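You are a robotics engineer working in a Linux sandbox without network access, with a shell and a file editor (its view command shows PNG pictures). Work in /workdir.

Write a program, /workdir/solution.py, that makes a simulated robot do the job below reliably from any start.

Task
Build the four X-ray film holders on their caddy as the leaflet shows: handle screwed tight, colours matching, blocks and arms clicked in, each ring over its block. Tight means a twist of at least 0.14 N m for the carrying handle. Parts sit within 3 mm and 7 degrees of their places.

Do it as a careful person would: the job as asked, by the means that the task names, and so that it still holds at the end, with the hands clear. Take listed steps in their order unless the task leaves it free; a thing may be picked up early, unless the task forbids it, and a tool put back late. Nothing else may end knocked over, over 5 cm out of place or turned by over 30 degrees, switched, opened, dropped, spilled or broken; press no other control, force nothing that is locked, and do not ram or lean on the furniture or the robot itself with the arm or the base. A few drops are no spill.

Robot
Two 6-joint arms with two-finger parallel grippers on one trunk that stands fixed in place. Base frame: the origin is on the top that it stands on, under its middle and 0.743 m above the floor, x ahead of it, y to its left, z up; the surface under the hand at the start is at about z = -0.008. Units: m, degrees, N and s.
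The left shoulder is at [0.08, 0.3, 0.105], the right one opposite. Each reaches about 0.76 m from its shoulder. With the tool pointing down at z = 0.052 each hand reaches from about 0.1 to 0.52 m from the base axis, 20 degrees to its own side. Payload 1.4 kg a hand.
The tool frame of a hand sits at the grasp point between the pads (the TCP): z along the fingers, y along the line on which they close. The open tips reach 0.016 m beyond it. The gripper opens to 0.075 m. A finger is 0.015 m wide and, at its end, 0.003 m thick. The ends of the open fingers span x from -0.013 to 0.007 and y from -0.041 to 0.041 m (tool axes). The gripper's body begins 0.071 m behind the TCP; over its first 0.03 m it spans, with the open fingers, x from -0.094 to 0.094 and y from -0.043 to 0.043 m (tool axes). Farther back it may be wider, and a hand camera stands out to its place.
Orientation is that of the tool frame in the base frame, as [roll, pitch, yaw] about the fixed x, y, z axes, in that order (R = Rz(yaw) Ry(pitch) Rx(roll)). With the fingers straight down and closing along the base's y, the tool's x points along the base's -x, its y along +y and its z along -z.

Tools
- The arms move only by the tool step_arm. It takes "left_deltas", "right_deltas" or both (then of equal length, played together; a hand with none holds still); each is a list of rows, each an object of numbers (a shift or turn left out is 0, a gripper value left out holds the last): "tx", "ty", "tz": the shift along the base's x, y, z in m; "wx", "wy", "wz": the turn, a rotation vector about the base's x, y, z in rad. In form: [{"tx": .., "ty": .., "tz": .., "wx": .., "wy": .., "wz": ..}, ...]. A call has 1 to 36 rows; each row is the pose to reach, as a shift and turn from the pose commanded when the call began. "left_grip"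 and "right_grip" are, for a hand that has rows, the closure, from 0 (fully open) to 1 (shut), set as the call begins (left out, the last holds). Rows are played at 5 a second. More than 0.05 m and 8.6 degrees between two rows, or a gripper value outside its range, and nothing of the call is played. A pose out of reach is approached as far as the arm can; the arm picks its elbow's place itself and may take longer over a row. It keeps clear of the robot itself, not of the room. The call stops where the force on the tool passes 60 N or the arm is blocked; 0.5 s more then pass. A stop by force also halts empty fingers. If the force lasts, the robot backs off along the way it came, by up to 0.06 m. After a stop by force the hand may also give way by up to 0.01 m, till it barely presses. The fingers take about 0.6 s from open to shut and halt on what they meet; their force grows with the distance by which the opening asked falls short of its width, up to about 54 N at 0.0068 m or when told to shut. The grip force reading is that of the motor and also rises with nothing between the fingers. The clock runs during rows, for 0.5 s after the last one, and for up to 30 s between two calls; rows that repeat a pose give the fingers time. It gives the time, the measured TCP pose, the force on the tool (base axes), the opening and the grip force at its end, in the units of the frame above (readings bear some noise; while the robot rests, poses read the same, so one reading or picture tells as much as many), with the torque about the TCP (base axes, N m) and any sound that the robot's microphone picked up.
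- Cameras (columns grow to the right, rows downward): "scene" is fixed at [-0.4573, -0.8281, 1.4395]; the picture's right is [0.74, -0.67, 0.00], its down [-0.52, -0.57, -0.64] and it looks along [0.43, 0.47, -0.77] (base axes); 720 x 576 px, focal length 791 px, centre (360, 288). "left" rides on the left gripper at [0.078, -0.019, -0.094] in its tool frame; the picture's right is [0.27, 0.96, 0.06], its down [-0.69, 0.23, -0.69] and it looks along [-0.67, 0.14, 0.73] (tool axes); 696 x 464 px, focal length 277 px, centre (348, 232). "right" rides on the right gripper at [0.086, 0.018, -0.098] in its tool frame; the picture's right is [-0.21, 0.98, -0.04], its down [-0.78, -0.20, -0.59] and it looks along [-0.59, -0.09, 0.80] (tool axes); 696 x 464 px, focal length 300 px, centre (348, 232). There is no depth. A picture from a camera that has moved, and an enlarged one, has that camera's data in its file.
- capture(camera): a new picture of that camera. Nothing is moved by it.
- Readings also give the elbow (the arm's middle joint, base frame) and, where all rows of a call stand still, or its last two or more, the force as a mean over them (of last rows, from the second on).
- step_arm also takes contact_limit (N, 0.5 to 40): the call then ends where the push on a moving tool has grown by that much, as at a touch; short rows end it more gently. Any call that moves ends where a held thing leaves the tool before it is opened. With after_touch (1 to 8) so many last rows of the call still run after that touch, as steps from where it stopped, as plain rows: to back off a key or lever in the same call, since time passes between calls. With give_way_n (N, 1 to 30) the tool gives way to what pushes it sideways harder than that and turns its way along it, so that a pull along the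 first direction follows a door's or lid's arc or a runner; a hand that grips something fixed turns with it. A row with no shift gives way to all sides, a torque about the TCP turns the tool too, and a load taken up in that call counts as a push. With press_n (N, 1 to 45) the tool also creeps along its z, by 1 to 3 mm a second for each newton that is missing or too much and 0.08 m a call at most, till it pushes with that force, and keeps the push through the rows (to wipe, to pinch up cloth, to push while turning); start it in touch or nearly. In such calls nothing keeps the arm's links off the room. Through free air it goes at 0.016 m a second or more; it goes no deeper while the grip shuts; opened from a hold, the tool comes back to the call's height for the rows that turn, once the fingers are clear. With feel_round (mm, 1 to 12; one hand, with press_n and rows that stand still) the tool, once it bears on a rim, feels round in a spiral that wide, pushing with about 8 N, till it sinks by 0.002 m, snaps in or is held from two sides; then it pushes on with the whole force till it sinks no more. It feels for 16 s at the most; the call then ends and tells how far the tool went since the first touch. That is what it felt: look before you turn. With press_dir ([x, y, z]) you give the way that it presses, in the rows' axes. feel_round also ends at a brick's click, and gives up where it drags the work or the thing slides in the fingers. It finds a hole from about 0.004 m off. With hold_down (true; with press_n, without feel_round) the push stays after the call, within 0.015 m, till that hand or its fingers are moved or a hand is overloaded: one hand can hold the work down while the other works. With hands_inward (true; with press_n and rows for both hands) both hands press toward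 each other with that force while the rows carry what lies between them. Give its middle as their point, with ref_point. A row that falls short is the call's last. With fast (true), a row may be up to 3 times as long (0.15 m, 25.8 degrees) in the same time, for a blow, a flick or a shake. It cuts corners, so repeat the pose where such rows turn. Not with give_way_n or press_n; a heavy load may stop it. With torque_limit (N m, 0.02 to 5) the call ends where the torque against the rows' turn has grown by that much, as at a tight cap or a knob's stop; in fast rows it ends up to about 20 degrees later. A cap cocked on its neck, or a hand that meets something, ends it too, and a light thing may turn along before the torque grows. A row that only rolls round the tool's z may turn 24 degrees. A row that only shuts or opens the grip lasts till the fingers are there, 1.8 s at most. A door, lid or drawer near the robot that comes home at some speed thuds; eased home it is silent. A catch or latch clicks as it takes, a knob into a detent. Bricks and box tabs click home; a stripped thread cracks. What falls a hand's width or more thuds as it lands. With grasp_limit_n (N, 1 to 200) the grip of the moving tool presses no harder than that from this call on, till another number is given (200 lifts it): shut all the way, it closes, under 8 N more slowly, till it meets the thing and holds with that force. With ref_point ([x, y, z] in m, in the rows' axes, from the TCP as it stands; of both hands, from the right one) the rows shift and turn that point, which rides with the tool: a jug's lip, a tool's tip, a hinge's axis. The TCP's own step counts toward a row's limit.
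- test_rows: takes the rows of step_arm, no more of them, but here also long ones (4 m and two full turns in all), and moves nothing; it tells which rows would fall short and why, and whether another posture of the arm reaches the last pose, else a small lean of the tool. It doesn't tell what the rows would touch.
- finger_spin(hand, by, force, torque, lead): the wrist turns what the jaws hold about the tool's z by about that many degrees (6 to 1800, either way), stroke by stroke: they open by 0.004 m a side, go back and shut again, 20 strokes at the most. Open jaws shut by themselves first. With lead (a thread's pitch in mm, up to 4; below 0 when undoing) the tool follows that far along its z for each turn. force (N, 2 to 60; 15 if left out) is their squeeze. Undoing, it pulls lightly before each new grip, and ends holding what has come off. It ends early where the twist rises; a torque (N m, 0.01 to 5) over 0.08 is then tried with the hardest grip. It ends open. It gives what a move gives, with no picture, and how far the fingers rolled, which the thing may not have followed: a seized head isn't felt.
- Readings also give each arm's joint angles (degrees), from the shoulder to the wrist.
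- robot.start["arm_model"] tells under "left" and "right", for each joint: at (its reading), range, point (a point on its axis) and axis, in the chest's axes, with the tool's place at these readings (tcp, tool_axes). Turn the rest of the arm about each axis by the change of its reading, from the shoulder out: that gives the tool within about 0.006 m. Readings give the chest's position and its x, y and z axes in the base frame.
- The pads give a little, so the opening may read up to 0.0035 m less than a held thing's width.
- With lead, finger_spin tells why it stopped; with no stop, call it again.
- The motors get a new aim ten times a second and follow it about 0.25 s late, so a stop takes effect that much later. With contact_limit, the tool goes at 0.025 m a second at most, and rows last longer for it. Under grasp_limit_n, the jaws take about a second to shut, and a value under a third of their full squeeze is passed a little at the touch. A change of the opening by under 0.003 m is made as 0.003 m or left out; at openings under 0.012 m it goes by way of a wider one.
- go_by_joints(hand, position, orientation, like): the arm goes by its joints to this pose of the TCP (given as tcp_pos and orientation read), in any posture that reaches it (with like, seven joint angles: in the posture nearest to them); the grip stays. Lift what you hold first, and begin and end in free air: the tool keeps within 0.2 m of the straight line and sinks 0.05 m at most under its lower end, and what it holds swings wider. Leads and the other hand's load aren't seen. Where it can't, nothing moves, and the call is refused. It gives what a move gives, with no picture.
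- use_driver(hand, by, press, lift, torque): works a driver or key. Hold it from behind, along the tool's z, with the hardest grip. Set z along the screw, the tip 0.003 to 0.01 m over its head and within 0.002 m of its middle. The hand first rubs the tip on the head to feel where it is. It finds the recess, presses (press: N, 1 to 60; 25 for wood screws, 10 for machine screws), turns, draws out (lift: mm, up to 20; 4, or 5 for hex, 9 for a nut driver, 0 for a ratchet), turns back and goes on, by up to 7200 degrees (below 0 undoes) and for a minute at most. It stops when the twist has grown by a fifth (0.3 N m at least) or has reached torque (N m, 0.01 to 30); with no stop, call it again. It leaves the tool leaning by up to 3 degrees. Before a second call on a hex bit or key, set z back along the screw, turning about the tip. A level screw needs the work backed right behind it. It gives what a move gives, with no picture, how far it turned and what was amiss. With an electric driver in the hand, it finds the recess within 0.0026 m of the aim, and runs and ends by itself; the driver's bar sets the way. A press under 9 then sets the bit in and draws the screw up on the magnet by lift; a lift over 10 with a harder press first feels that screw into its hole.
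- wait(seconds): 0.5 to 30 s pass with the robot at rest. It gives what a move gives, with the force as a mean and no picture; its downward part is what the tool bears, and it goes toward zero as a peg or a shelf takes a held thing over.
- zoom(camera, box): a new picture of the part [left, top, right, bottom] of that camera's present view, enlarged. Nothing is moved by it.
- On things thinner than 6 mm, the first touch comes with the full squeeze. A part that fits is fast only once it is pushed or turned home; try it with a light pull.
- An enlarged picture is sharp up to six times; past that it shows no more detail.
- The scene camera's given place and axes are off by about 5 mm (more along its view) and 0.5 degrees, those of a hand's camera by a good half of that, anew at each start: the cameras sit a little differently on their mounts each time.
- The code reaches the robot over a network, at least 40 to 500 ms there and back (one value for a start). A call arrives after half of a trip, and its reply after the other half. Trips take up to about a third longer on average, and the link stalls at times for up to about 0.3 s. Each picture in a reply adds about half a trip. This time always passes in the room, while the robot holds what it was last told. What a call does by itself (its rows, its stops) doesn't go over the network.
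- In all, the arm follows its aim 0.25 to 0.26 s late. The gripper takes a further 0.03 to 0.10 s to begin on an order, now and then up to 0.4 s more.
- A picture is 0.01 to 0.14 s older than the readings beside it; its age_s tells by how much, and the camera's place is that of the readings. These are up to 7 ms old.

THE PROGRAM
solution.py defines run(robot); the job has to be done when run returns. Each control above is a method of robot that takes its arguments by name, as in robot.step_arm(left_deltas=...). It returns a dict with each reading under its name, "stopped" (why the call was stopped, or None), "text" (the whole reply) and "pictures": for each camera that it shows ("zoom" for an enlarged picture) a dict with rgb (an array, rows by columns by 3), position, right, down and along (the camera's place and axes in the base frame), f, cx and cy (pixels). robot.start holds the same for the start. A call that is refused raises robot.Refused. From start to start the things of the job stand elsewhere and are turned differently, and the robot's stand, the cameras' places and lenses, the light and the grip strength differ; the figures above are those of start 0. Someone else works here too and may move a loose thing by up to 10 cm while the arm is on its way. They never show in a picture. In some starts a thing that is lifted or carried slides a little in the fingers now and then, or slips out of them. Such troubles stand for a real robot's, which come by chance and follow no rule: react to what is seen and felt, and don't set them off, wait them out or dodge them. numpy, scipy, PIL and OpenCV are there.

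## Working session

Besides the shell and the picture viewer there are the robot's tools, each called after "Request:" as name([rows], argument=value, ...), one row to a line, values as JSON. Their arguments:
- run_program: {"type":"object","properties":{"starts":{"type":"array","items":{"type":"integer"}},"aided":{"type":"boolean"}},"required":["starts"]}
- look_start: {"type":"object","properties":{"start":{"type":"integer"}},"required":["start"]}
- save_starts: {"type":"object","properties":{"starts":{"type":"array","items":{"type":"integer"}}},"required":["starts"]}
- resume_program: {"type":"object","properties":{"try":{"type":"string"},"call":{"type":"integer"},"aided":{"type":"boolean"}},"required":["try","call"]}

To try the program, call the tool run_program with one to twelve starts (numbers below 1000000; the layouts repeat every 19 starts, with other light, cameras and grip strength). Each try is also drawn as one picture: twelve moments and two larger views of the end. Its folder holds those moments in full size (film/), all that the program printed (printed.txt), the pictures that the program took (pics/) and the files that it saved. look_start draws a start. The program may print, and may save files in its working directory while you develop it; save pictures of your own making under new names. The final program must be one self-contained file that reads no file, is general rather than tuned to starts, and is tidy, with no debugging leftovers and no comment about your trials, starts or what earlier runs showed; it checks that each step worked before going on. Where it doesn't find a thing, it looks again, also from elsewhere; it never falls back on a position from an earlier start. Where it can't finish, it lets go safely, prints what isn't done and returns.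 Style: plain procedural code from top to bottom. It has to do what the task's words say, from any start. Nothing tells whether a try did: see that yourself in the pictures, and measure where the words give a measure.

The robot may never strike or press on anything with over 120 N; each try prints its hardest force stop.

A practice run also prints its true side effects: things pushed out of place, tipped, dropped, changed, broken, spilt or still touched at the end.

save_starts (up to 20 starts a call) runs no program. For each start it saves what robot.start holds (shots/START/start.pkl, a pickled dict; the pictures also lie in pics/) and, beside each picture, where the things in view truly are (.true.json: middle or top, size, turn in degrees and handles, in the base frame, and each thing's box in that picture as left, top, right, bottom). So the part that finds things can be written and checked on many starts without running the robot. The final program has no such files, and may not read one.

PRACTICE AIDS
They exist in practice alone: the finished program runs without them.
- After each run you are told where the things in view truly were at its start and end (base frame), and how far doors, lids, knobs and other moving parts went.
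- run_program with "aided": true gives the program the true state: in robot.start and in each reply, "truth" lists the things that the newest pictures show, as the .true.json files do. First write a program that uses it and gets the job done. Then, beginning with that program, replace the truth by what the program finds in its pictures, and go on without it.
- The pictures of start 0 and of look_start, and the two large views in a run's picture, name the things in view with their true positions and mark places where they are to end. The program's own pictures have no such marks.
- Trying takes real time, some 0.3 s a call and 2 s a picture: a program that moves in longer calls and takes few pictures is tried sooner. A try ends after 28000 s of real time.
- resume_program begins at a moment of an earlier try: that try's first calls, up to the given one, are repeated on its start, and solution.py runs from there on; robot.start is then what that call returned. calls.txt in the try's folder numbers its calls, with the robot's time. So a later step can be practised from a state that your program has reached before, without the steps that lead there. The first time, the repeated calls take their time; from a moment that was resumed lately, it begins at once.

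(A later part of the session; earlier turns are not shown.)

```bash
cd /workdir/dev; cat src/70_find.py; cat src/75_start.py
```

```text
# ---------------------------------------------------------------- finding the parts

LOOSE_DOUBT = [10 * MM] * 3 + [0.25] * 3


def resting_turns(body):
    """The ways in which a body can lie on a flat top, and how far it can be tipped from each without falling over."""
    weights = [ConvexHull(c).volume * (3 if tone == "steel" else 1) for c, tone in zip(body["corners"], body["tones"])]
    points = body["points"] - np.average([c.mean(0) for c in body["corners"]], axis=0, weights=weights)
    turns, sways = [], []
    for face in ConvexHull(points).equations:
        R = pose(R=Rotation.align_vectors([-Z], [face[:3]])[0].as_matrix())
        feet = place(R, points[points @ face[:3] + face[3] > -0.2 * MM])
        sway = np.arctan(ConvexHull(feet[:, :2], qhull_options="QJ").equations[:, 2].max() / face[3])
        if sway > 2 * DEG and all(R[2] @ other[2] < 0.99 for other in turns):
            turns.append(R)
            sways.append(sway)
    return np.array(turns), np.array(sways)


def spun(turns, step):
    return (turn(Z, np.arange(0, 360, step) * DEG)[:, None] @ turns).reshape(-1, 4, 4)


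def any_turn(part):
    return np.r_[part["turns"], pose(R=Rotation.from_quat(DICE.normal(size=(4000, 4))).as_matrix())]


def unexplained(picture, colour):
    """The pixels of a colour that no known thing accounts for."""
    mask = colour_mask(picture, colour)
    known = np.zeros_like(mask)
    for body, T in standing() + [(h["body"], tool_pose(k) @ h["in_hand"]) for k in HANDS for h in [S[k]["held"]] if h]:
        for corners in (c for c, tone in zip(body["corners"], body["tones"]) if tone == colour):
            pixels, depth = project(picture, place(T, corners))
            if depth.min() > 0.02:
                hull = cv2.convexHull(pixels.round().astype(np.int32))
                cv2.fillConvexPoly(known, hull, 1)
                cv2.polylines(known, [hull], True, 1, int(3 + 4 * MM * picture["f"] / depth.min()))
    return mask & (1 - known)


def patches(mask):
    contours = cv2.findContours(mask, cv2.RETR_CCOMP, cv2.CHAIN_APPROX_NONE)
    return [c[:, 0].astype(float) for c, family in zip(contours[0], contours[1][0] if contours[0] else [])
            if family[3] < 0 and cv2.contourArea(c) > 30]


def guesses(picture, mask, contour, part, turns, count=8):
    """The likeliest poses of a part that shows as a patch, and how far each is off the patch."""
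    body, eye = part["body"], picture["camera"][:3, 3]
    points, colours = coloured_points(body, 130)
    anchor = body["corners"][0] if part["kind"] == "arm" else body["points"]
    middle = (contour.min(0) + contour.max(0)) / 2
    ray = sight_line(picture, middle)
    floor = floor_under(np.array([eye + ray * (0.01 - eye[2]) / ray[2]]))[0]
    centre = place(turns, anchor.mean(0))
    height = floor + centre[:, 2] - place(turns, body["points"])[..., 2].min(1)
    aim = np.tile(middle, (len(turns), 1))
    for _ in range(2):
        rays = sight_line(picture, aim)
        T = pose(eye + rays * ((height - eye[2]) / rays[:, 2])[:, None] - centre) @ turns
        pixels = project(picture, place(T, anchor))[0]
        aim += middle - (pixels.min(1) + pixels.max(1)) / 2
    cost = off_colour(picture, {part["colour"]: distances_from(mask)}, points, colours, T, 6 * MM)
    short = np.argsort(cost)[:500]
    T, cost = T[short], cost[short]
    pixels, depth = project(picture, place(T, points))
    rim = contour[::len(contour) // 32 + 1]
    squares = (pixels ** 2).sum(-1)[..., None] - 2 * pixels @ rim.T + (rim ** 2).sum(1)
    cost += np.minimum(np.sqrt(squares.min(1).clip(0)) * depth.mean() / picture["f"], 8 * MM).mean(1)
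    chosen = []
    for i in np.argsort(cost)[:40 * count]:
        if len(chosen) < count and (not chosen or norm(offset(T[chosen], T[i])[:, 3:]).min() > 25 * DEG):
            chosen.append(i)
    return T[chosen], cost[chosen]


def likeness(views, body, T, usually_shown=0.7):
    """How well the views bear out a pose: the share of the outline found, lessened where much of it is hidden."""
    found = seen = whole = 0
    for picture, screens in views:
        edges = edge_profiles(picture, body, T, screens, MM)
        if edges:
            weight = edge_errors(edges, T, max(1.5, 0.4 * MM / edges["grain"]))[1][~edges["crease"]]
            wide = dict(picture, centre=picture["centre"] + 1e4, size=picture["size"] + 2e4)
            shown, full = (len(outline(*args, 5000)[0]) for args in ((picture, body, T, screens), (wide, body, T, [])))
            found, seen, whole = found + shown * (weight > 0.15).mean(), seen + shown, max(whole, full)
    return found / max(seen, usually_shown * whole, 1)


def hover_of(body, T):
    """How far a body is above the table, the board or the caddy."""
    points = place(T, body["points"])
    shifts = np.array([X, -X, Y, -Y]) * 5 * MM
    return (points[:, 2] - np.min([floor_under(points + shift) for shift in shifts], 0)).min()


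def best_fit(views, body, starts, reach, doubt=LOOSE_DOUBT, usually_shown=0.7):
    """The best pose fitted from several starts, its likeness, and that of the best different pose."""
    def tried(T, reach, prior):
        T = fit(views, body, T, reach, doubt, prior)[0]
        above_floor = np.interp(hover_of(body, T), [-25 * MM, -6 * MM], [0, 1])
        return likeness(views, body, T, usually_shown) * above_floor, T, prior

    results = [tried(T, reach, T) for T in starts]
    for _ in range(10):
        score, T, prior = max(results, key=lambda result: result[0])
        if not 0.35 < score < 0.9:
            break
        shaken = nudged(T, DICE.normal(size=6) * np.minimum(doubt, [1.5 * MM] * 3 + [0.07] * 3))
        results.append(tried(shaken, DICE.choice([2.4, 4]) * MM, prior))
    score, T, _ = max(results, key=lambda result: result[0])
    return T, score, max([0] + [other for other, pose, _ in results if norm(offset(pose, T)[3:]) > 20 * DEG])


def settled(part, T):
    """A pose moved onto the floor, where it misses it by no more than a picture can tell."""
    hover = hover_of(part["body"], T)
    return raised(T, -hover) if hover < 3 * MM else T


def scattered(T, count):
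    return [T, *nudged(T, DICE.normal(size=(count, 6)) * np.repeat([4 * MM, 5 * DEG], 3))]


def inspect(part, T):
    """Looks from two sides whether a part lies at or near a pose, and notes its place if it does."""
    body, views = part["body"], []
    hand, distance = nearer_hand(T[:3, 3]), 0.11 + 1.3 * body["radius"]
    for count in (8, 3):
        points = place(T, body["points"])
        if not go_and_see(hand, points, (distance, 1.5 * distance), (40, 80 if part["colour"] else 65), views):
            return
        views.insert(0, (photograph(hand, points, 14 * MM), screens_for(hand)))
        T, score, _ = best_fit(views, body, scattered(T, count), 6 * MM)
        if min(score, likeness(views[:1], body, T, 0.3)) < 0.6:
            return
    part["T"] = settled(part, T)


def missing_parts():
    return [t for t in S["things"].values() if "kind" in t and t["T"] is None and all(S[hand]["held"] is not t for hand in HANDS)]


def recognise(hand, wide, thorough=False):
    """Looks closely at each unexplained patch of colour that may be a missing part."""
    eye = wide["camera"][:3, 3]
    leaflet = S["things"]["leaflet"]
    for colour in {part.get("colour") for part in missing_parts()} & set(HUES):
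        mask = unexplained(wide, colour)
        for contour in sorted(patches(mask), key=len, reverse=True):
            ray = sight_line(wide, contour.mean(0))
            spot = eye + ray * (0.01 - eye[2]) / min(ray[2], -0.01)
            span = np.ptp(contour, axis=0).max() * project(wide, spot)[1] / wide["f"]
            if (ray[2] > -0.4 or norm(spot - eye) > 0.5 or not 0.012 < span < 0.2
                    or hidden(eye, spot[None], [(leaflet["body"], leaflet["T"], 0.0)])[0]):
                continue
            wanted = [part for part in missing_parts() if part.get("colour") == colour]
            options = [(part, *guesses(wide, mask, contour, part, any_turn(part) if thorough else part["turns"])) for part in wanted]
            for part, starts, costs in sorted(options, key=lambda option: option[2][0]):
                if costs[0] < 4.5 * MM:
                    close = photograph(hand, place(starts[costs < costs[0] + 0.7 * MM], part["body"]["points"]).reshape(-1, 3), 8 * MM)
                    views = [(close, screens_for(hand))] + part.get("glimpse", [])
                    T, score, rival = best_fit(views, part["body"], starts, 5 * MM)
                    part["glimpse"] = views[:1] if score > 0.7 else []
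                    if score > 0.78 and 1 - rival > 0.04 + 1.5 * (1 - score):
                        part.update(T=T, glimpse=[])
                        break


def edge_field(picture, screens):
    """At each pixel that the gripper and the leaflet leave free, the doubled direction across the edges near it."""
    gx, gy = (cv2.Sobel(picture["layers"][..., 3], cv2.CV_32F, *order, scale=0.25) for order in ((1, 0), (0, 1)))
    field = cv2.merge([gx * gx - gy * gy, 2 * gx * gy]) / (gx * gx + gy * gy + 12)[..., None]
    grid = np.stack(np.meshgrid(*(np.arange(4, size, 8) for size in picture["size"])), -1)
    eye = picture["camera"][:3, 3]
    rays, leaflet = sight_line(picture, grid.reshape(-1, 2)), S["things"]["leaflet"]
    covered = hidden(eye, eye + 0.16 * rays, screens) | hidden(eye, eye + rays, [(leaflet["body"], leaflet["T"], 0.0)])
    covered = cv2.resize(cv2.dilate(covered.reshape(grid.shape[:2]).astype(np.float32), None), tuple(picture["size"]))
    return cv2.GaussianBlur(field, (0, 0), 1.5) * (1 - covered[..., None])


def handle_evidence(picture, field, T):
    """For each pose, how much the picture's edges follow the sides of the handle."""
    profile = np.array([(2, 11), (22, 5), (42, 5), (62, 5), (82, 5), (118, 14), (123, 14), (129, 14)])
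    heights, radii = profile.T * S["scale"] * MM
    middle = place(T, 0.06 * Z)
    near = np.flatnonzero(in_frame(picture, project(picture, middle)[0]) & (norm(middle - picture["camera"][:3, 3]) < 0.4))
    pixels, depth = project(picture, place(T[near], np.outer(heights, Z)))
    across = unit((pixels[:, -1:] - pixels[:, :1])[..., ::-1] * [1, -1] + 1e-9)
    doubled = np.stack([across[..., 0] ** 2 - across[..., 1] ** 2, 2 * across[..., 0] * across[..., 1]], -1)
    sides = []
    for side in (1, -1):
        at = pixels + side * across * (radii * picture["f"] / depth)[..., None]
        column, row = np.clip(at + 0.5, 0, picture["size"] - 1).astype(int).transpose(2, 0, 1)
        sides.append((field[row, column] * doubled).sum(-1) * in_frame(picture, at))
    evidence = np.zeros(len(T))
    evidence[near] = (np.minimum(*sides) + np.mean(sides, 0)).mean(1).clip(0) ** 2
    return evidence


def find_handle(views, spots, turns):
    """Searches the views for the handle at the spots and in each of the turns, then looks closely at the likeliest place."""
    part = S["things"]["handle"]
    body, fields, starts = part["body"], [edge_field(*view) for view in views], []
    for R in turns:
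        ends = place(R, np.outer([-0.06, 0.06], Z))
        bottoms = [place(R, corners)[:, 2].min() for corners in body["corners"][::2]]
        heights = np.max([floor_under(spots + end) - bottom for end, bottom in zip(ends, bottoms)], 0)
        T = pose(np.c_[spots[:, :2] - place(R, body["middle"])[:2], heights]) @ R
        evidence = sum(handle_evidence(picture, field, T) for (picture, _), field in zip(views, fields))
        for wrong in part["not at"]:
            evidence[norm(place(T - wrong, np.outer([0, 0.12], Z))).max(1) < 0.02] = 0
        for _ in range(8):
            best = evidence.argmax()
            starts.append((evidence[best], T[best]))
            evidence[norm(spots - spots[best]) < 0.012] = 0
    starts = [T for _, T in sorted(starts, key=lambda start: -start[0])[:24]]
    T, score, _ = best_fit(views, body, starts, 4 * MM, [6 * MM] * 3 + [0.08] * 3)
    if score > 0.45:
        inspect(part, T)
        part["not at"] = part["not at"][-3:] + [T] if part["T"] is None else []


def table_spots(step):
    """Places on the table that an arm can reach and that no furniture covers."""
    spots = np.array(list(itertools.product(np.arange(0.0, 0.68, step), np.arange(-0.6, 0.62, step), [0.01])))
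    furniture = [(S["things"][name]["body"], S["things"][name]["T"]) for name in ("leaflet", "mast", "left foot", "right foot")]
    return spots[gaps_to(furniture, spots[:, None], 0.0) > 0]


def covers(hand, q, spots):
    """For each posture, the spots that its camera sees well."""
    view = lens(hand, q)
    pixels = project(view, spots)[0] / view["size"]
    rays = spots - view["camera"][:, None, :3, 3]
    free = (pixels[..., 1] < 0.38 + 0.9 * (np.abs(pixels[..., 0] - 0.5) - 0.2).clip(0)) & (pixels[..., 1] > 0.08)
    return free & (np.abs(pixels[..., 0] - 0.5) < 0.44) & (norm(rays) < 0.42) & (rays[..., 2] < -0.55 * norm(rays))


def survey(hand, spots, interest, most, views, thorough=False):
    """Looks from up to so many places at the spots of most interest, until nothing is missing."""
    take_turn(hand)
    for _ in range(most):
        if not missing_parts():
            return
        own = interest * (norm(spots - S[hand]["base"][:3, 3]) < norm(spots - S[OTHER[hand]]["base"][:3, 3]) + 0.15)
        targets = spots[DICE.choice(len(spots), 6000, p=own / own.sum())]
        q = viewpoints(hand, targets, (0.2, 0.36), (45, 90), len(targets))
        q = q[clearance(hand, q, moving_balls(hand), in_the_way(hand)) > TRAVEL_GAP][:300]
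        if go_to_first(hand, q[np.argsort(-(covers(hand, q, spots) @ own) / (8 + effort(q, S[hand]["q"])))]):
            wide = photograph(hand)
            recognise(hand, wide, thorough)
            views.append((wide, screens_for(hand)))
            interest[covers(hand, S[hand]["q"][None], spots)[0]] *= 0.2


# ---------------------------------------------------------------- taking stock

def keep_above(height):
    """Keeps the arms above a height for as long as it isn't known what stands on the table."""
    add_thing("unknown", bulk(((-2000, 2000), (-2000, 2000), (-300, 0))), None if height is None else pose(height * Z))


def set_up(robot):
    S.update(robot=robot, things={}, scale=USUAL_SCALE, clicked=False)
    for hand in HANDS:
        set_up_arm(hand, robot.start)
        foot = bulk(((-47, 47), (-110, 110), (-20, 38)), ((-48, 48), (-48, 48), (0, 140)))
        add_thing(hand + " foot", foot, pose(S[hand]["base"][:3, 3] * [1, 1, 0]))
    read_arms(robot.start)
    add_thing("mast", bulk(((-54, 54), (-54, 54), (-20, 65)), ((-200, 32), (-32, 32), (0, 700))), pose())
    add_thing("table", bulk(((-2000, 2000), (-2000, 2000), (-300, 0))), pose())
    add_thing("leaflet", bulk(((0, 200), (-290, 290), (-10, 315))), pose([0.46, 0.03, 0]) @ turn(Y, 30 * DEG))
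    add_thing("caddy", shape(caddy_solids(), S["scale"]), None, lost=False)
    keep_above(0.145)
    for hand in HANDS:
        play(hand, paced(hand, [S[hand]["q"] - [0, 0.2, 0.1, 0, 0, 0]], 0.035))
    for hand in HANDS:
        park(hand)


def sight_caddy(hand, guess, span, views):
    """Finds the caddy in the hand's camera. Returns the sighting and the pose, or None."""
    body, wide = S["things"]["caddy"]["body"], photograph(hand)
    screens, doubt = screens_for(hand, ["caddy"]), [0.03] * 3 + [0.2] * 3
    T, share, _ = fit([(wide, screens)], body, search_caddy(wide, guess, span, 30 * DEG), 8 * MM, doubt)
    if share < 0.6:
        return None
    close = photograph(hand, place(T, body["points"]), 4 * MM)
    T, share, information = fit([(close, screens)], body, T, 3 * MM, doubt)
    if share < 0.8:
        return None
    seen = sighting(hand, close, T, information)
    views.append((wide, seen))
    return seen, T


def calibrate_on_caddy(sightings, views, count, distances):
    """Adds sightings of the caddy from postures as different as can be, and calibrates the arms on them."""
    caddy = S["things"]["caddy"]
    for hand in sorted(HANDS, key=lambda h: -effort(S[h]["q"], resting_posture(h))):
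        take_turn(hand)
        been = [s["motors"] for s in sightings if s["hand"] == hand]
        for attempt in range(count + 8):
            if sum(s["hand"] == hand for s in sightings) >= count:
                break
            sure = caddy["T"] is not None and attempt < count + 2
            guess = caddy["T"] if sure else pose([0.33, 0.05, 0.015] + attempt * 0.01 * DICE.normal(size=3) * [1, 2, 0])
            q = viewpoints(hand, guess[:3, 3], distances if sure else (0.3, 0.38), (40, 90), 8000)
            novelty = np.min([effort(q, other) for other in been], 0) if been else 0
            if not go_to_first(hand, q[np.argsort(0.15 * effort(q, S[hand]["q"]) - novelty)]):
                continue
            been.append(S[hand]["q"])
            found = sight_caddy(hand, guess, 0.11 if sure else 0.2, views)
            if found:
                level = pose(found[1][:3, 3]) @ turn(Z, np.arctan2(found[1][1, 0], found[1][0, 0]))
                sightings.append(found[0])
                caddy["T"], S["scale"], misfit = calibrate(sightings, level)
                if misfit > 8:
                    del sightings[:-1]
                    caddy["T"], S["scale"], _ = calibrate(sightings, level)
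                caddy["body"] = shape(caddy_solids(), S["scale"])
                read_arms(S["reply"])
    if len(sightings) < 2 * count:
        raise Setback("the caddy was not seen well enough")


def recalled(wide, seen):
    """An earlier picture as a view, with its camera's place as it is known now."""
    hand = seen["hand"]
    q = seen["motors"] + slip(hand, seen["motors"])
    return dict(wide, camera=lens(hand, q)["camera"]), screens_for(hand, q=q)


def on_caddy(x, y, z):
    return S["things"]["caddy"]["T"] @ pose(np.array([x, y, z]) * S["scale"] * MM)


def lay_out_board(views):
    """Places the table, the board with its stands and the leaflet, going by the caddy."""
    scale = S["scale"]
    board = shape([("unseen", box((-150, 150), (-400, 400), (-BOARD_THICK, 0))),
                   ("unseen", np.r_[np.subtract(PIN_AT, BOARD_AT), 0] + square(0, 2.5, (0, 12)))], scale, 1.0)
    add_thing("board", board, on_caddy(*BOARD_AT, -CADDY_THICK))
    S["things"]["table"]["T"] = on_caddy(0, 0, -CADDY_THICK - BOARD_THICK)
    for k, (x, y) in enumerate(STANDS_AT):
        T = on_caddy(x, y, STAND_HIGH - CADDY_THICK) @ turn(Z, np.sign(y) * 90 * DEG)
        add_thing("stand %d" % k, shape(stand_solids(), scale), T)
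    sheet = shape([("white", box((0, 1), (-206, 206), (0, 298)))], 1.0)
    guess = on_caddy(*BOARD_AT, -CADDY_THICK) @ pose([0.162, 0, -0.003]) @ turn(Y, 30 * DEG)
    doubt = [0.01, 0.05, 0.001, 0.001, 0.01, 0.03]
    T, share, _ = max((fit(views, sheet, guess @ pose(y * Y), 0.02, doubt, guess) for y in (-0.03, 0, 0.03)), key=lambda f: f[1])
    half, front = (214, -3) if share > 0.6 else (255, -12)
    add_thing("leaflet", bulk(((front, 200), (-half, half), (-10, 310))), T if share > 0.6 else guess)


def make_parts():
    """Builds the parts' bodies at the kit's scale, keeping what is known of their places."""
    makers = {"block": block_solids, "arm": arm_solids, "ring": ring_solids}
    for name in ORDER:
        colour, _, kind = name.rpartition(" ")
        solids = makers[kind](colour) if colour else handle_solids()
        body = {**shape(solids, S["scale"]), "is ring": kind == "ring"}
        lying, sways = resting_turns(body) if colour else (turn(X, np.array([0, 89, 180]) * DEG), np.array([18, 3, 8]) * DEG)
        leaning = turn(X, np.array([0, 75, 105, -75, -105] if kind == "arm" else []) * DEG)
        part = add_thing(name, body, S["things"].get(name, {}).get("T"), kind=kind, colour=colour, solids=solids,
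                         lying=lying, sways=sways, turns=spun(np.r_[lying, leaning], 6), fast=False, mounted=False, failures=[])
        part.update({"grasps": make_grasps(part), "not at": []})


def take_stock():
    """Calibrates the arms and finds the caddy, the board and all parts."""
    sightings, pictures = [], []
    calibrate_on_caddy(sightings, pictures, 3, (0.24, 0.36))
    views = [recalled(*picture) for picture in pictures]
    lay_out_board(views)
    make_parts()
    spots = table_spots(0.03)
    interest = np.exp(-norm((spots - S["things"]["board"]["T"][:3, 3]) / [0.3, 0.55, 1]) ** 4)
    for most in (4, 3, 4):
        for hand in sorted(HANDS, key=lambda h: -effort(S[h]["q"], resting_posture(h))):
            if S["things"]["handle"]["T"] is None:
                find_handle(views, table_spots(0.004), [pose()])
            if missing_parts():
                survey(hand, spots, interest, most, views)
    keep_above(0.145 if S["things"]["handle"]["T"] is None else 0.05)
    calibrate_on_caddy(sightings, pictures, 5, (0.17, 0.3))
    lay_out_board([recalled(*picture) for picture in pictures] + views[6:])
    make_parts()
    keep_above(None)
```

```bash
cd /workdir/dev; cat src/80_plan.py; cat src/85_touch.py; cat rp.py; cat t2.py; cat sub.py
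```

```text
# ---------------------------------------------------------------- planning the grasps

SPARE = 4.5 * MM        # between each open finger and the part
HOVER = 24 * MM
SWEEP = 85 * MM
REGRASP_COST = 2.0
LEAN_IN_STAND = 6 * DEG
TIPPED_AT_RELEASE = {"handle": [0], "block": [0, 12, 25, 36], "arm": [0, 0, 0, 30, 60], "ring": [0, 0, 0, 30, 60, 75]}
ENTRY = {"handle": STUD_HIGH, "block": 4.8, "arm": PEG, "ring": ROD_TOP - COLLAR_TOP}
PINCHES = ((0.5, 3, 0), (1.5, 7, 0.1), (4, 9.5, 0.4), (-2, 9.5, 0.4))       # x and z on the pads, and a cost
KNOB, KNOB_PINCH = 124, np.array([-2, 0, -3])
HAND_CORNERS = np.c_[np.array([(7, 0, 12), (-4, 0, 12), (-93, 0, -55), (95, 0, -95)]) * MM, np.ones(4)]


def seat_on_caddy(kind, colour):
    """Where a part belongs, in the caddy's frame and in mm."""
    if kind == "handle":
        return pose()
    T = pose([*POCKET_AT * CORNER[colour], 0]) @ turn(Z, CORNER[colour][1] * 90 * DEG)
    return T @ pose({"block": (0, 0, 0), "arm": (POST_OUT, 0, POST_TOP),
                     "ring": (POST_OUT + CRANK, 0, POST_TOP + COLLAR_TOP)}[kind])


def seat_of(part):
    T = seat_on_caddy(part["kind"], part["colour"])
    return on_caddy(*T[:3, 3]) @ pose(R=T[:3, :3])


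def entry_of(part):
    """How far a part goes down from where it first meets its seat."""
    return ENTRY[part["kind"]] * S["scale"] * MM


def nose_of(part):
    """The point of a part that meets its seat first."""
    return -Z * (part["kind"] == "arm") * PEG * S["scale"] * MM


def grip_sites(kind, colour):
    """Where a part can be held: point, turn of the closing line from y, width, cost, further cost of mounting it so."""
    along_x, along_y, along_z = turn(Z, 90 * DEG), pose(), turn(X, 90 * DEG)
    if kind == "handle":
        return [((0, 0, KNOB), turn(Z, heading * DEG), 28, 0, 0) for heading in range(0, 180, 15)]
    if kind == "block":
        x, y = BLOCK_FOOT[colour]
        return [((POST_OUT, 0, 24), along_y, 20, 0, 0), ((POST_OUT, 0, 24), along_x, 13, 0, 0),
                ((0, 0, 2), along_y, y, 0.6, np.inf), ((0, 0, 2), along_x, x, 0.6, np.inf),
                ((POST_OUT, 0, POST_TOP / 2), along_z, POST_TOP, 0.3, np.inf)]
    if kind == "arm":
        collar = (CRANK, 0, COLLAR_TOP - 2.5)
        return [((0, 0, 9), along_y, 16, 0, 0), ((0, 0, 13), along_x, 14, 0.1, 0), (collar, along_y, 11, 0.3, 0.3),
                (collar, along_x, 11, 0.3, 0), ((21, 0, 2.5), along_z, 5, 0.7, np.inf)]
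    wall = [((31 * np.sin(a) - POST_OUT - CRANK, -31 * np.cos(a), 4), turn(Z, a), 6, 0.6, np.inf)
            for a in np.arange(-180, 1, 45) * DEG]
    return [((0, 0, 8), along_y, 13.8, 0, 0), ((0, 0, 12), along_x, 13.8, 0.3, 0)] + wall


def make_grasps(part):
    """All ways to hold a part: the tool's poses in its frame, the widths, and the two costs."""
    rows = [(pose(np.array(point) * S["scale"] * MM) @ closing @ turn(Z, flip * DEG) @ turn(Y, lean * DEG)
             @ pose([-x * MM, 0, -z * MM]), width * S["scale"] * MM, cost + loose, mounting)
            for point, closing, width, cost, mounting in grip_sites(part["kind"], part["colour"])
            for flip in (0, 180) for lean in np.arange(0, 360, 7.5)
            for x, z, loose in ([(KNOB_PINCH[0], KNOB_PINCH[2], 0.0)] if part["kind"] == "handle" else PINCHES)]
    return [np.array(column) for column in zip(*rows)]


def squeeze_cost(gap, least, ample):
    return np.where(gap < least, np.inf, np.clip((ample - gap) / (ample - least), 0, 1) ** 2)


def crowding(hand, q, opening, part, poses):
    """The cost of the hand's nearness to other things, and to the part at its poses, over the steps of each way."""
    balls = tool_balls(hand, opening)
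    tips = balls[:, 2] > -16 * MM
    obstacles = in_the_way(hand, [part["name"]], resting_posture(OTHER[hand]))
    T = forward(hand, q)
    tip_gap = gaps_to(obstacles, place(T.reshape(-1, 4, 4), balls[tips, :3]), balls[tips, 3])
    arm_gap = clearance(hand, q.reshape(-1, 6), balls[~tips], obstacles)
    own = [] if part["T"] is None else [(part["body"], pose())]
    own_gap = gaps_to(own, place((inv(poses) @ T).reshape(-1, 4, 4), balls[:, :3]), balls[:, 3])
    shut = hand_balls(hand, opening - 2 * SPARE + 3 * MM)
    pad_gap = gaps_to(own, place(inv(poses) @ T[0], shut[:, :3]), shut[:, 3])
    cost = (squeeze_cost(tip_gap, 0.2 * MM, 2.5 * MM) + 1.5 * squeeze_cost(arm_gap, MM, 12 * MM)
            + squeeze_cost(own_gap, 0.5 * MM, 3 * MM))
    return np.where(pad_gap > 0, cost.reshape(q.shape[:2]).max(0), np.inf)


def hold_costs(part, poses, lifts, wanted=True):
    """For poses of a part, the cost of each hand holding it there by each grasp; inf where that was not found possible."""
    grasps, widths, costs, _ = part["grasps"]
    total = np.full((len(poses), len(HANDS), len(grasps)), np.inf)
    heights = np.einsum("nc,gck->ngk", poses[:, 2], grasps)
    likely = ((heights[..., 2] < -0.25) & (np.abs(heights[..., 1]) < 0.65)
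              & ((heights @ HAND_CORNERS.T).min(-1) > S["things"]["table"]["T"][2, 3]))
    for h, hand in enumerate(HANDS):
        i, g = DICE.permutation(np.argwhere(likely & np.broadcast_to(wanted, total.shape)[:, h]))[:20000].T
        T = poses[i] @ grasps[g]
        rise = np.broadcast_to(lifts, len(poses))[i, None] * way_out(T)
        q, room = postures(hand, pose(np.multiply.outer([0, 0.4, 1], rise)) @ T)
        cost = costs[g] + squeeze_cost(room.min(0), 3 * DEG, 12 * DEG) + 0.4 * (1 + T[:, 2, 2]) + 3 * T[:, 2, 1] ** 2
        reached = np.flatnonzero(np.isfinite(cost))[:1500]
        for width in np.unique(widths[g[reached]]):
            k = reached[widths[g[reached]] == width]
            total[i[k], h, g[k]] = cost[k] + crowding(hand, q[:, k], width + 2 * SPARE, part, poses[i[k]])
    return total


def blindness(part):
    """For each hand and grasp, the cost of how badly the camera sees the nose of the held part."""
    noses, costs = place(inv(part["grasps"][0]), nose_of(part)), []
    for hand in HANDS:
        view = dict(S[hand]["lens"], camera=S[hand]["mount"])
        pixels = project(view, noses)[0]
        fingers = [(shape(finger_solids(11), 1.0, 1.0), pose(), 0.0)]
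        covered = hidden(view["camera"][:3, 3], noses, fingers) & (part["kind"] in ("arm", "handle"))
        costs.append(2 * np.minimum(squeeze_cost(np.minimum(pixels, view["size"] - pixels).min(1), 0, 50), 2) + covered)
    return np.array(costs) + part["grasps"][3]


def mounting_costs(part):
    seat = seat_of(part)
    costs = hold_costs(part, seat[None], entry_of(part) + HOVER)[0] + blindness(part)
    if part["kind"] == "block":
        costs += 2 * (1 + part["grasps"][0][:, 2, 2])
    if part["kind"] == "handle":
        turned = hold_costs(part, seat @ turn(Z, -np.arange(15, 181, 15) * DEG), entry_of(part), np.isfinite(costs))
        costs += 8 / (1 + np.isfinite(turned).cumprod(0).sum(0))
    return costs


def on_floor(part, spots, turns):
    T = pose(spots - place(turns, part["body"]["middle"])) @ turns
    return raised(T, floor_under(spots) - place(T, part["body"]["points"])[..., 2].min(1))


def stops_for(part, count):
    """Free places to put a part down on its way: poses of release and of rest, costs, and the names of the stands."""
    board, body = S["things"]["board"]["T"], part["body"]
    spots = DICE.uniform([0.09, -0.4, 0], [0.48, 0.4, 0], (count, 3)) + board[1, 3] * Y
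    spots[::3] = DICE.uniform([0.09, -0.15, 0], [0.25, 0.15, 0], spots[::3].shape)
    share = (part["sways"] + 10 * DEG) ** 2
    ways = DICE.choice(len(share), count, p=share / share.sum())
    lying, wobbly = part["lying"][ways], part["sways"][ways] < 17 * DEG
    tips = DICE.choice(TIPPED_AT_RELEASE[part["kind"]], count) * ~wobbly
    tips *= (tips * DEG < part["sways"][ways] - 5 * DEG) | (part["kind"] == "arm")
    quarters, spins = turn(Z, DICE.integers(4, size=count) * 90 * DEG), turn(Z, DICE.uniform(0, 2 * np.pi, count))
    release = on_floor(part, spots, spins @ turn(X, tips * DEG) @ quarters @ lying)
    rest = on_floor(part, spots, spins @ quarters @ lying)
    rim = spots[:, None] + 1.35 * (place(rest, body["points"]) - spots[:, None])
    level = np.ptp(floor_under(rim.reshape(-1, 3)).reshape(count, -1), axis=1) == 0
    level &= floor_under(spots) <= board[2, 3]
    balls = body_balls(body)
    free = gaps_to(standing([part["name"], "table", "board"]), place(rest, balls[:, :3]), balls[:, 3]) > (10 + tips / 4) * MM
    costs = tips / 30 + wobbly * 12 * DEG / part["sways"][ways]
    stops = [(release[k], rest[k], costs[k], "") for k in np.flatnonzero(level & free)]
    for name in [name for name in S["things"] if name.startswith("stand") and part["kind"] == "arm"]:
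        upright = S["things"][name]["T"] @ turn(Z, np.arange(4) * 90 * DEG)
        gaps = gaps_to(standing([part["name"], name, "table", "board"]), place(upright, balls[:, :3]), balls[:, 3])
        stops += 20 * [(T, T @ turn(Y, LEAN_IN_STAND), 0.5, name) for T in upright[gaps > 5 * MM]]
    return [np.array(column) for column in zip(*stops)]


def plan_move(part):
    """The first move on a part's best way to its seat: hand, grasp, width and stop (None for the seat). None if there is no way."""
    onward = mounting_costs(part)
    if part["kind"] == "handle":
        alike = part["T"] @ turn(Z, np.arange(0, 360, 15) * DEG)
        part["T"] = alike[(hold_costs(part, alike, HOVER, onward < onward.min() + 1.5) + onward).min((1, 2)).argmin()]
    first = hold_costs(part, part["T"][None], HOVER + entry_of(part) * (part["kind"] == "arm"))[0]
    for hand, grasp in part["failures"]:
        first[HANDS.index(hand)] += 0.2 + np.exp(-(norm(offset(part["grasps"][0], grasp)[:, 3:]) / (20 * DEG)) ** 2)
    if np.isinf(onward).all():
        raise Setback("the %s can't be held at its seat" % part["name"])
    if np.isinf(first).all():
        return None
    targets = np.full(onward.shape, None)
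    for stage in range(1, 6):
        if (first + onward).min() < first.min() + onward.min() + stage * (REGRASP_COST + 0.6):
            break
        release, rest, costs, stands = stops_for(part, 2000)
        lifts = HOVER + entry_of(part) * (stands != "")
        costs = costs + REGRASP_COST + (hold_costs(part, rest, lifts, np.isfinite(onward)) + onward).min((1, 2))
        useful = np.flatnonzero(np.isfinite(costs))
        for wanted in (np.isfinite(first), True) if len(useful) else ():
            puts = hold_costs(part, release[useful], lifts[useful], wanted) + costs[useful, None, None]
            puts[stands[useful] != ""] += blindness(part)
            for h, g in np.argwhere(puts.min(0) < onward):
                k = useful[puts[:, h, g].argmin()]
                onward[h, g], targets[h, g] = puts[:, h, g].min(), dict(release=release[k], rest=rest[k], stand=stands[k])
            if (first + onward).min() < first.min() + onward.min() + (stage + 1) * (REGRASP_COST + 0.6):
                break
    if np.isinf(first + onward).all():
        return None
    h, g = np.unravel_index((first + onward).argmin(), onward.shape)
    S["dev"] = (first[h, g], onward[h, g], first.min(), onward.min(), stage)
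    return HANDS[h], part["grasps"][0][g], part["grasps"][1][g], targets[h, g]


def plan_release(hand, part):
    """The poses of release and of rest at the handiest free place for a part as it is held now."""
    steady = dict(part, grasps=(inv(part["in_hand"])[None], np.array([part["width"] + 2 * MM]), np.zeros(1), None))
    anyhow = dict(steady, lying=pose(R=held_pose(hand)[None, :3, :3]), sways=np.array([DEG]))
    for held in (steady, anyhow):
        release, rest, costs, stands = stops_for(held, 6000)
        costs = costs + hold_costs(held, release, HOVER)[:, HANDS.index(hand), 0] + np.where(stands != "", np.inf, 0)
        if np.isfinite(costs).any():
            return release[costs.argmin()], rest[costs.argmin()]
    raise Setback("there is no place to put the %s down" % part["name"])


def plan_sweep(part, count=6000):
    """The hand, the tool's first pose and its way for sweeping a part with shut fingers to where it is easier to hold."""
    balls, others = body_balls(part["body"]), standing([part["name"], "table"])
    ways = SWEEP * turn(Z, np.arange(0, 360, 15) * DEG)[:, :3, 0]
    swept = pose(np.multiply.outer([0.15, 0.35, 0.55, 0.75], ways)) @ part["T"]
    free = np.min([gaps_to(others, place(T, balls[:, :3]), balls[:, 3]) for T in swept], 0)
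    handy = np.log1p(np.isfinite(hold_costs(part, swept[-1], HOVER)).sum((1, 2)))
    outward = norm(swept[-1, :, :2, 3] - [0.25, 0])
    k, heights = DICE.integers(len(ways), size=count), DICE.uniform(2 * MM, 14 * MM, count)
    tips = place(part["T"], balls[:, :3].mean(0)) - DICE.uniform(0, 0.65, (count, 1)) * ways[k]
    tips[:, 2] = place(part["T"], part["body"]["points"])[:, 2].min() + heights
    heading, lean, roll = DICE.uniform([0, 120, 0], [360, 180, 360], (count, 3)).T * DEG
    T = pose(tips) @ turn(Z, heading) @ turn(Y, lean) @ turn(Z, roll) @ pose(-FINGER[0, 0] * MM * Z)
    steps = pose([np.tile(1.5 * HOVER * Z, (count, 1)), *np.multiply.outer([0, 0.33, 0.67, 1], ways[k])]) @ T
    costs = np.full((len(HANDS), count), np.inf)
    for h, hand in enumerate(HANDS):
        q, room = postures(hand, steps)
        i = np.flatnonzero(room.min(0) > 3 * DEG)
        tool, obstacles = tool_balls(hand, 0), in_the_way(hand, [part["name"]], resting_posture(OTHER[hand]))
        gap = np.min([clearance(hand, step[i], tool, obstacles) for step in q], 0)
        own_gap = np.min([gaps_to([(part["body"], part["T"])], place(step[i], tool[:, :3]), tool[:, 3]) for step in steps[:2]], 0)
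        costs[h, i] = squeeze_cost(gap, -MM, 2 * MM) + squeeze_cost(own_gap, 2 * MM, 6 * MM) + own_gap / (20 * MM)
    costs += (2 * outward - handy + np.maximum(-free / MM - 2, 0))[k] + heights / (3 * MM)
    if np.isinf(costs).all():
        raise Setback("the %s can't be reached where it lies" % part["name"])
    h, i = np.unravel_index(costs.argmin(), costs.shape)
    return HANDS[h], T[i], ways[k[i]]


def plan_press(part):
    """The hand, the tool's pose in the part's frame and the fingers' edge for pressing on its top with shut fingers."""
    top = np.array((POST_OUT, 0, POST_TOP) if part["kind"] == "block" else (0, 0, 16)) * S["scale"] * MM
    headings, leans = np.array(list(itertools.product(range(0, 360, 10), (-24, -16, -8, 8, 16, 24, 32)))).T * DEG
    edges = np.where(leans[:, None] > 0, FINGER[0, 2] - 1, FINGER[0, 1] + 1) * X * MM + FINGER[0, 0] * Z * MM
    poses = pose(top) @ turn(Z, headings) @ turn(Y, np.pi - leans) @ pose(-edges)
    shut = dict(part, grasps=(raised(poses, 5 * MM), np.full(len(poses), -2 * SPARE), np.abs(leans), None))
    costs = hold_costs(shut, part["T"][None], HOVER)[0]
    if np.isinf(costs).all():
        raise Setback("the %s can't be pressed" % part["name"])
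    costs += [[0.5 * (effort(S[hand]["q"], resting_posture(hand)) < 0.4)] for hand in HANDS]
    h, k = np.unravel_index(costs.argmin(), costs.shape)
    return HANDS[h], poses[k], edges[k]


# ---------------------------------------------------------------- fine moves

RUN_UP = 18 * MM
EASING = (0.6, 1, 1, 0.7, 0.45, 0.3, 0.2, 0.1, 0)
SIDE_STEP = np.array([1.1, 0, 0, 0, 1.7, 1.7]) * DEG
DEAD_BAND = np.array([0.42, 0.2, 0.65, 0.55, 0.5, 0.35]) * DEG
STIFFNESS = np.array([80, 80, 80, 10, 10, 10])       # N m per radian


def reach(hand, T):
    q, room = postures(hand, T)
    if room.min() < -2 * DEG:
        raise Setback("the %s arm can't reach that far" % hand)
    return q


def run_up(hand, goal):
    """A joint step up and aside from a posture, to the side with the most room."""
    J = jacobian(hand, goal)
    steps = SIDE_STEP * np.array(list(itertools.product((1, -1), [0], [0], [0], (1, -1), (1, -1))))
    sway = norm(steps @ J[:3].T)
    steps = steps + np.linalg.solve(J, [0, 0, RUN_UP, 0, 0, 0])
    gaps = clearance(hand, goal + steps, tool_balls(hand, S[hand]["opening"]), in_the_way(hand))
    fits = joint_room(hand, goal + steps - S[hand]["offsets"]) > 0
    return steps[np.argmax(np.minimum(gaps, 8 * MM) - 0.3 * sway + fits)]


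def line_up(hand, T, point, tolerance, bias=None):
    """Comes down to a pose, with friction holding each joint on a known side, until a point of the tool is over its place."""
    goal = reach(hand, T)
    step = run_up(hand, goal)
    bias = np.zeros(6) if bias is None else bias
    for attempt in range(5):
        aim = goal + bias - DEAD_BAND * np.clip(step / DEG, -1, 1)
        play_in_air(hand, paced(hand, [aim + step], 0.012)[:-1] + [aim + share * step for share in EASING[1:]])
        miss = place(tool_pose(hand), point) - place(T, point)
        print("   line", miss * 1000, (aim - S[hand]["q"]) / DEG, step / DEG)
        bias += (goal - S[hand]["q"]) / (1.4 + 0.5 * attempt)
        if norm(miss[:2]) < tolerance * (1 + attempt / 4):
            break


def shift(hand, vector, step=3 * MM):
    """Moves the command along a straight line."""
    shares = np.linspace(0, 1, int(norm(vector) / step) + 2)[1:]
    shares = np.r_[shares[:-1], 1 - shares[0] / 2, 1]
    if not play(hand, reach(hand, pose(np.outer(shares, vector)) @ forward(hand, commanded(hand)))):
        raise Setback("the %s arm did not get where it was sent" % hand)


def set_jaws(hand, opening, **options):
    return play(hand, [commanded(hand)] * 2, opening, **options)


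def strain(hand, q, force, point):
    """How far the command has to lie from a posture for a point of the tool to push down with a force."""
    T = forward(hand, q)
    wrench = np.r_[-force * Z, np.cross(place(T, point) - T[:3, 3], -force * Z)]
    return jacobian(hand, q).T @ wrench / STIFFNESS


def push(hand, force, point, rows=6):
    """Pushes straight down on what the tool rests on."""
    aim = S[hand]["q"] + strain(hand, S[hand]["q"], force, point)
    return play(hand, list(np.linspace(commanded(hand), aim, rows + 1)[1:]) + [aim])


def press_home(hand, point, forces=(12, 22, 30, 37, 43, 48)):
    """Pushes harder and harder until a click is heard. Tells whether it was."""
    start = S[hand]["q"]
    for force in forces:
        if S["clicked"] or norm((tool_pose(hand) - forward(hand, start))[:3, 3]) > 22 * MM or not push(hand, force, point):
            break
        print("   push", force, offset(tool_pose(hand), forward(hand, start)) * U6, S["reply"][hand + "_wrist_force"])
    play(hand, np.linspace(commanded(hand), start, 6)[1:])
    return S["clicked"]


# replay helpers: load_run(dir, checkpoint tag) -> sets S, returns {call: picture record}; get(P,n) -> picture, sets arm, held part and things' poses
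exec(open('/workdir/dev/dv.py').read())
U=np.repeat([1000,57.3],3)
def load_run(d,which=-1):
    d='/workdir/runs/'+d;cps=sorted(glob.glob(d+'/S_*.pkl'))
    cams=pickle.load(open(d+'/cams.pkl','rb')) if os.path.exists(d+'/cams.pkl') else pickle.load(open(cps[-1],'rb'))['cams']
    S.clear();S.update(pickle.load(open(cps[which] if isinstance(which,int) else [c for c in cps if which in c][0],'rb')))
    fs=sorted((f for f in glob.glob(d+'/pics/*.png') if '/000_' not in f),key=lambda f:int(f.split('/')[-1].split('_')[0]))
    return {n:(f,)+cams[n] for n,f in zip(sorted(cams)[-len(fs):],fs)}
def get(P,n):
    f,h,q,cam,op=P[n][:5];p=load_png(f);p.update(camera=cam,h=h,n=n,wide='zoom' not in f);S[h].update(q=q,opening=op);S[OTHER[h]]['q']=resting_posture(OTHER[h])
    if len(P[n])>5:
        held,Ts=P[n][5:];S[OTHER[h]]['held']=None;S[h]['held']=held and S['things'][held[0]]
        if held: S[h]['held']['in_hand']=held[1]
        for k,T in Ts.items(): S['things'][k]['T']=T
    return p
exec(open('rp.py').read())
P=load_run('028_start7',-1);make_parts()
ns=[n for n in sorted(P) if 106<n<330 and 'zoom' not in P[n][0]]
views=[]
for n in ns:
    p=get(P,n);views.append((p,screens_for(p['h'])))
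part=S['things']['handle'];last=np.array([.35,.01,0])
_bf=best_fit
def best_fit(v,b,st,*a):
    r=_bf(v,b,st,*a);print('%.2f'%r[1],r[0][:3,3]*1000,r[0][:3,2],'n near',sum(norm(T[:2,3]-[.335,.035])<.025 and T[0,2]<-.9 for T in st),end=' ');return r
def inspect(p,T): pass
turns=[*part["lying"], *spun(turn(X,np.array([89])*DEG), 6)]
for k in range(4,30,2):
    t=time.time();sp=table_spots(0.005);sp=sp[norm((sp-last)[:,:2])<0.2];part['not at']=[]
    print(ns[k-4:k],end=' ');find_handle(views[k-4:k],sp,turns);print('%.1fs'%(time.time()-t))
def sub(f,a,b):
    f='/workdir/dev/'+f;s=open(f).read();assert s.count(a)==1,(f,s.count(a),a);open(f,'w').write(s.replace(a,b))
def cut(f,a,b,new):
    f='/workdir/dev/'+f;s=open(f).read();i=s.index(a);j=s.index(b,i) if b else len(s);open(f,'w').write(s[:i]+new+s[j:])
```

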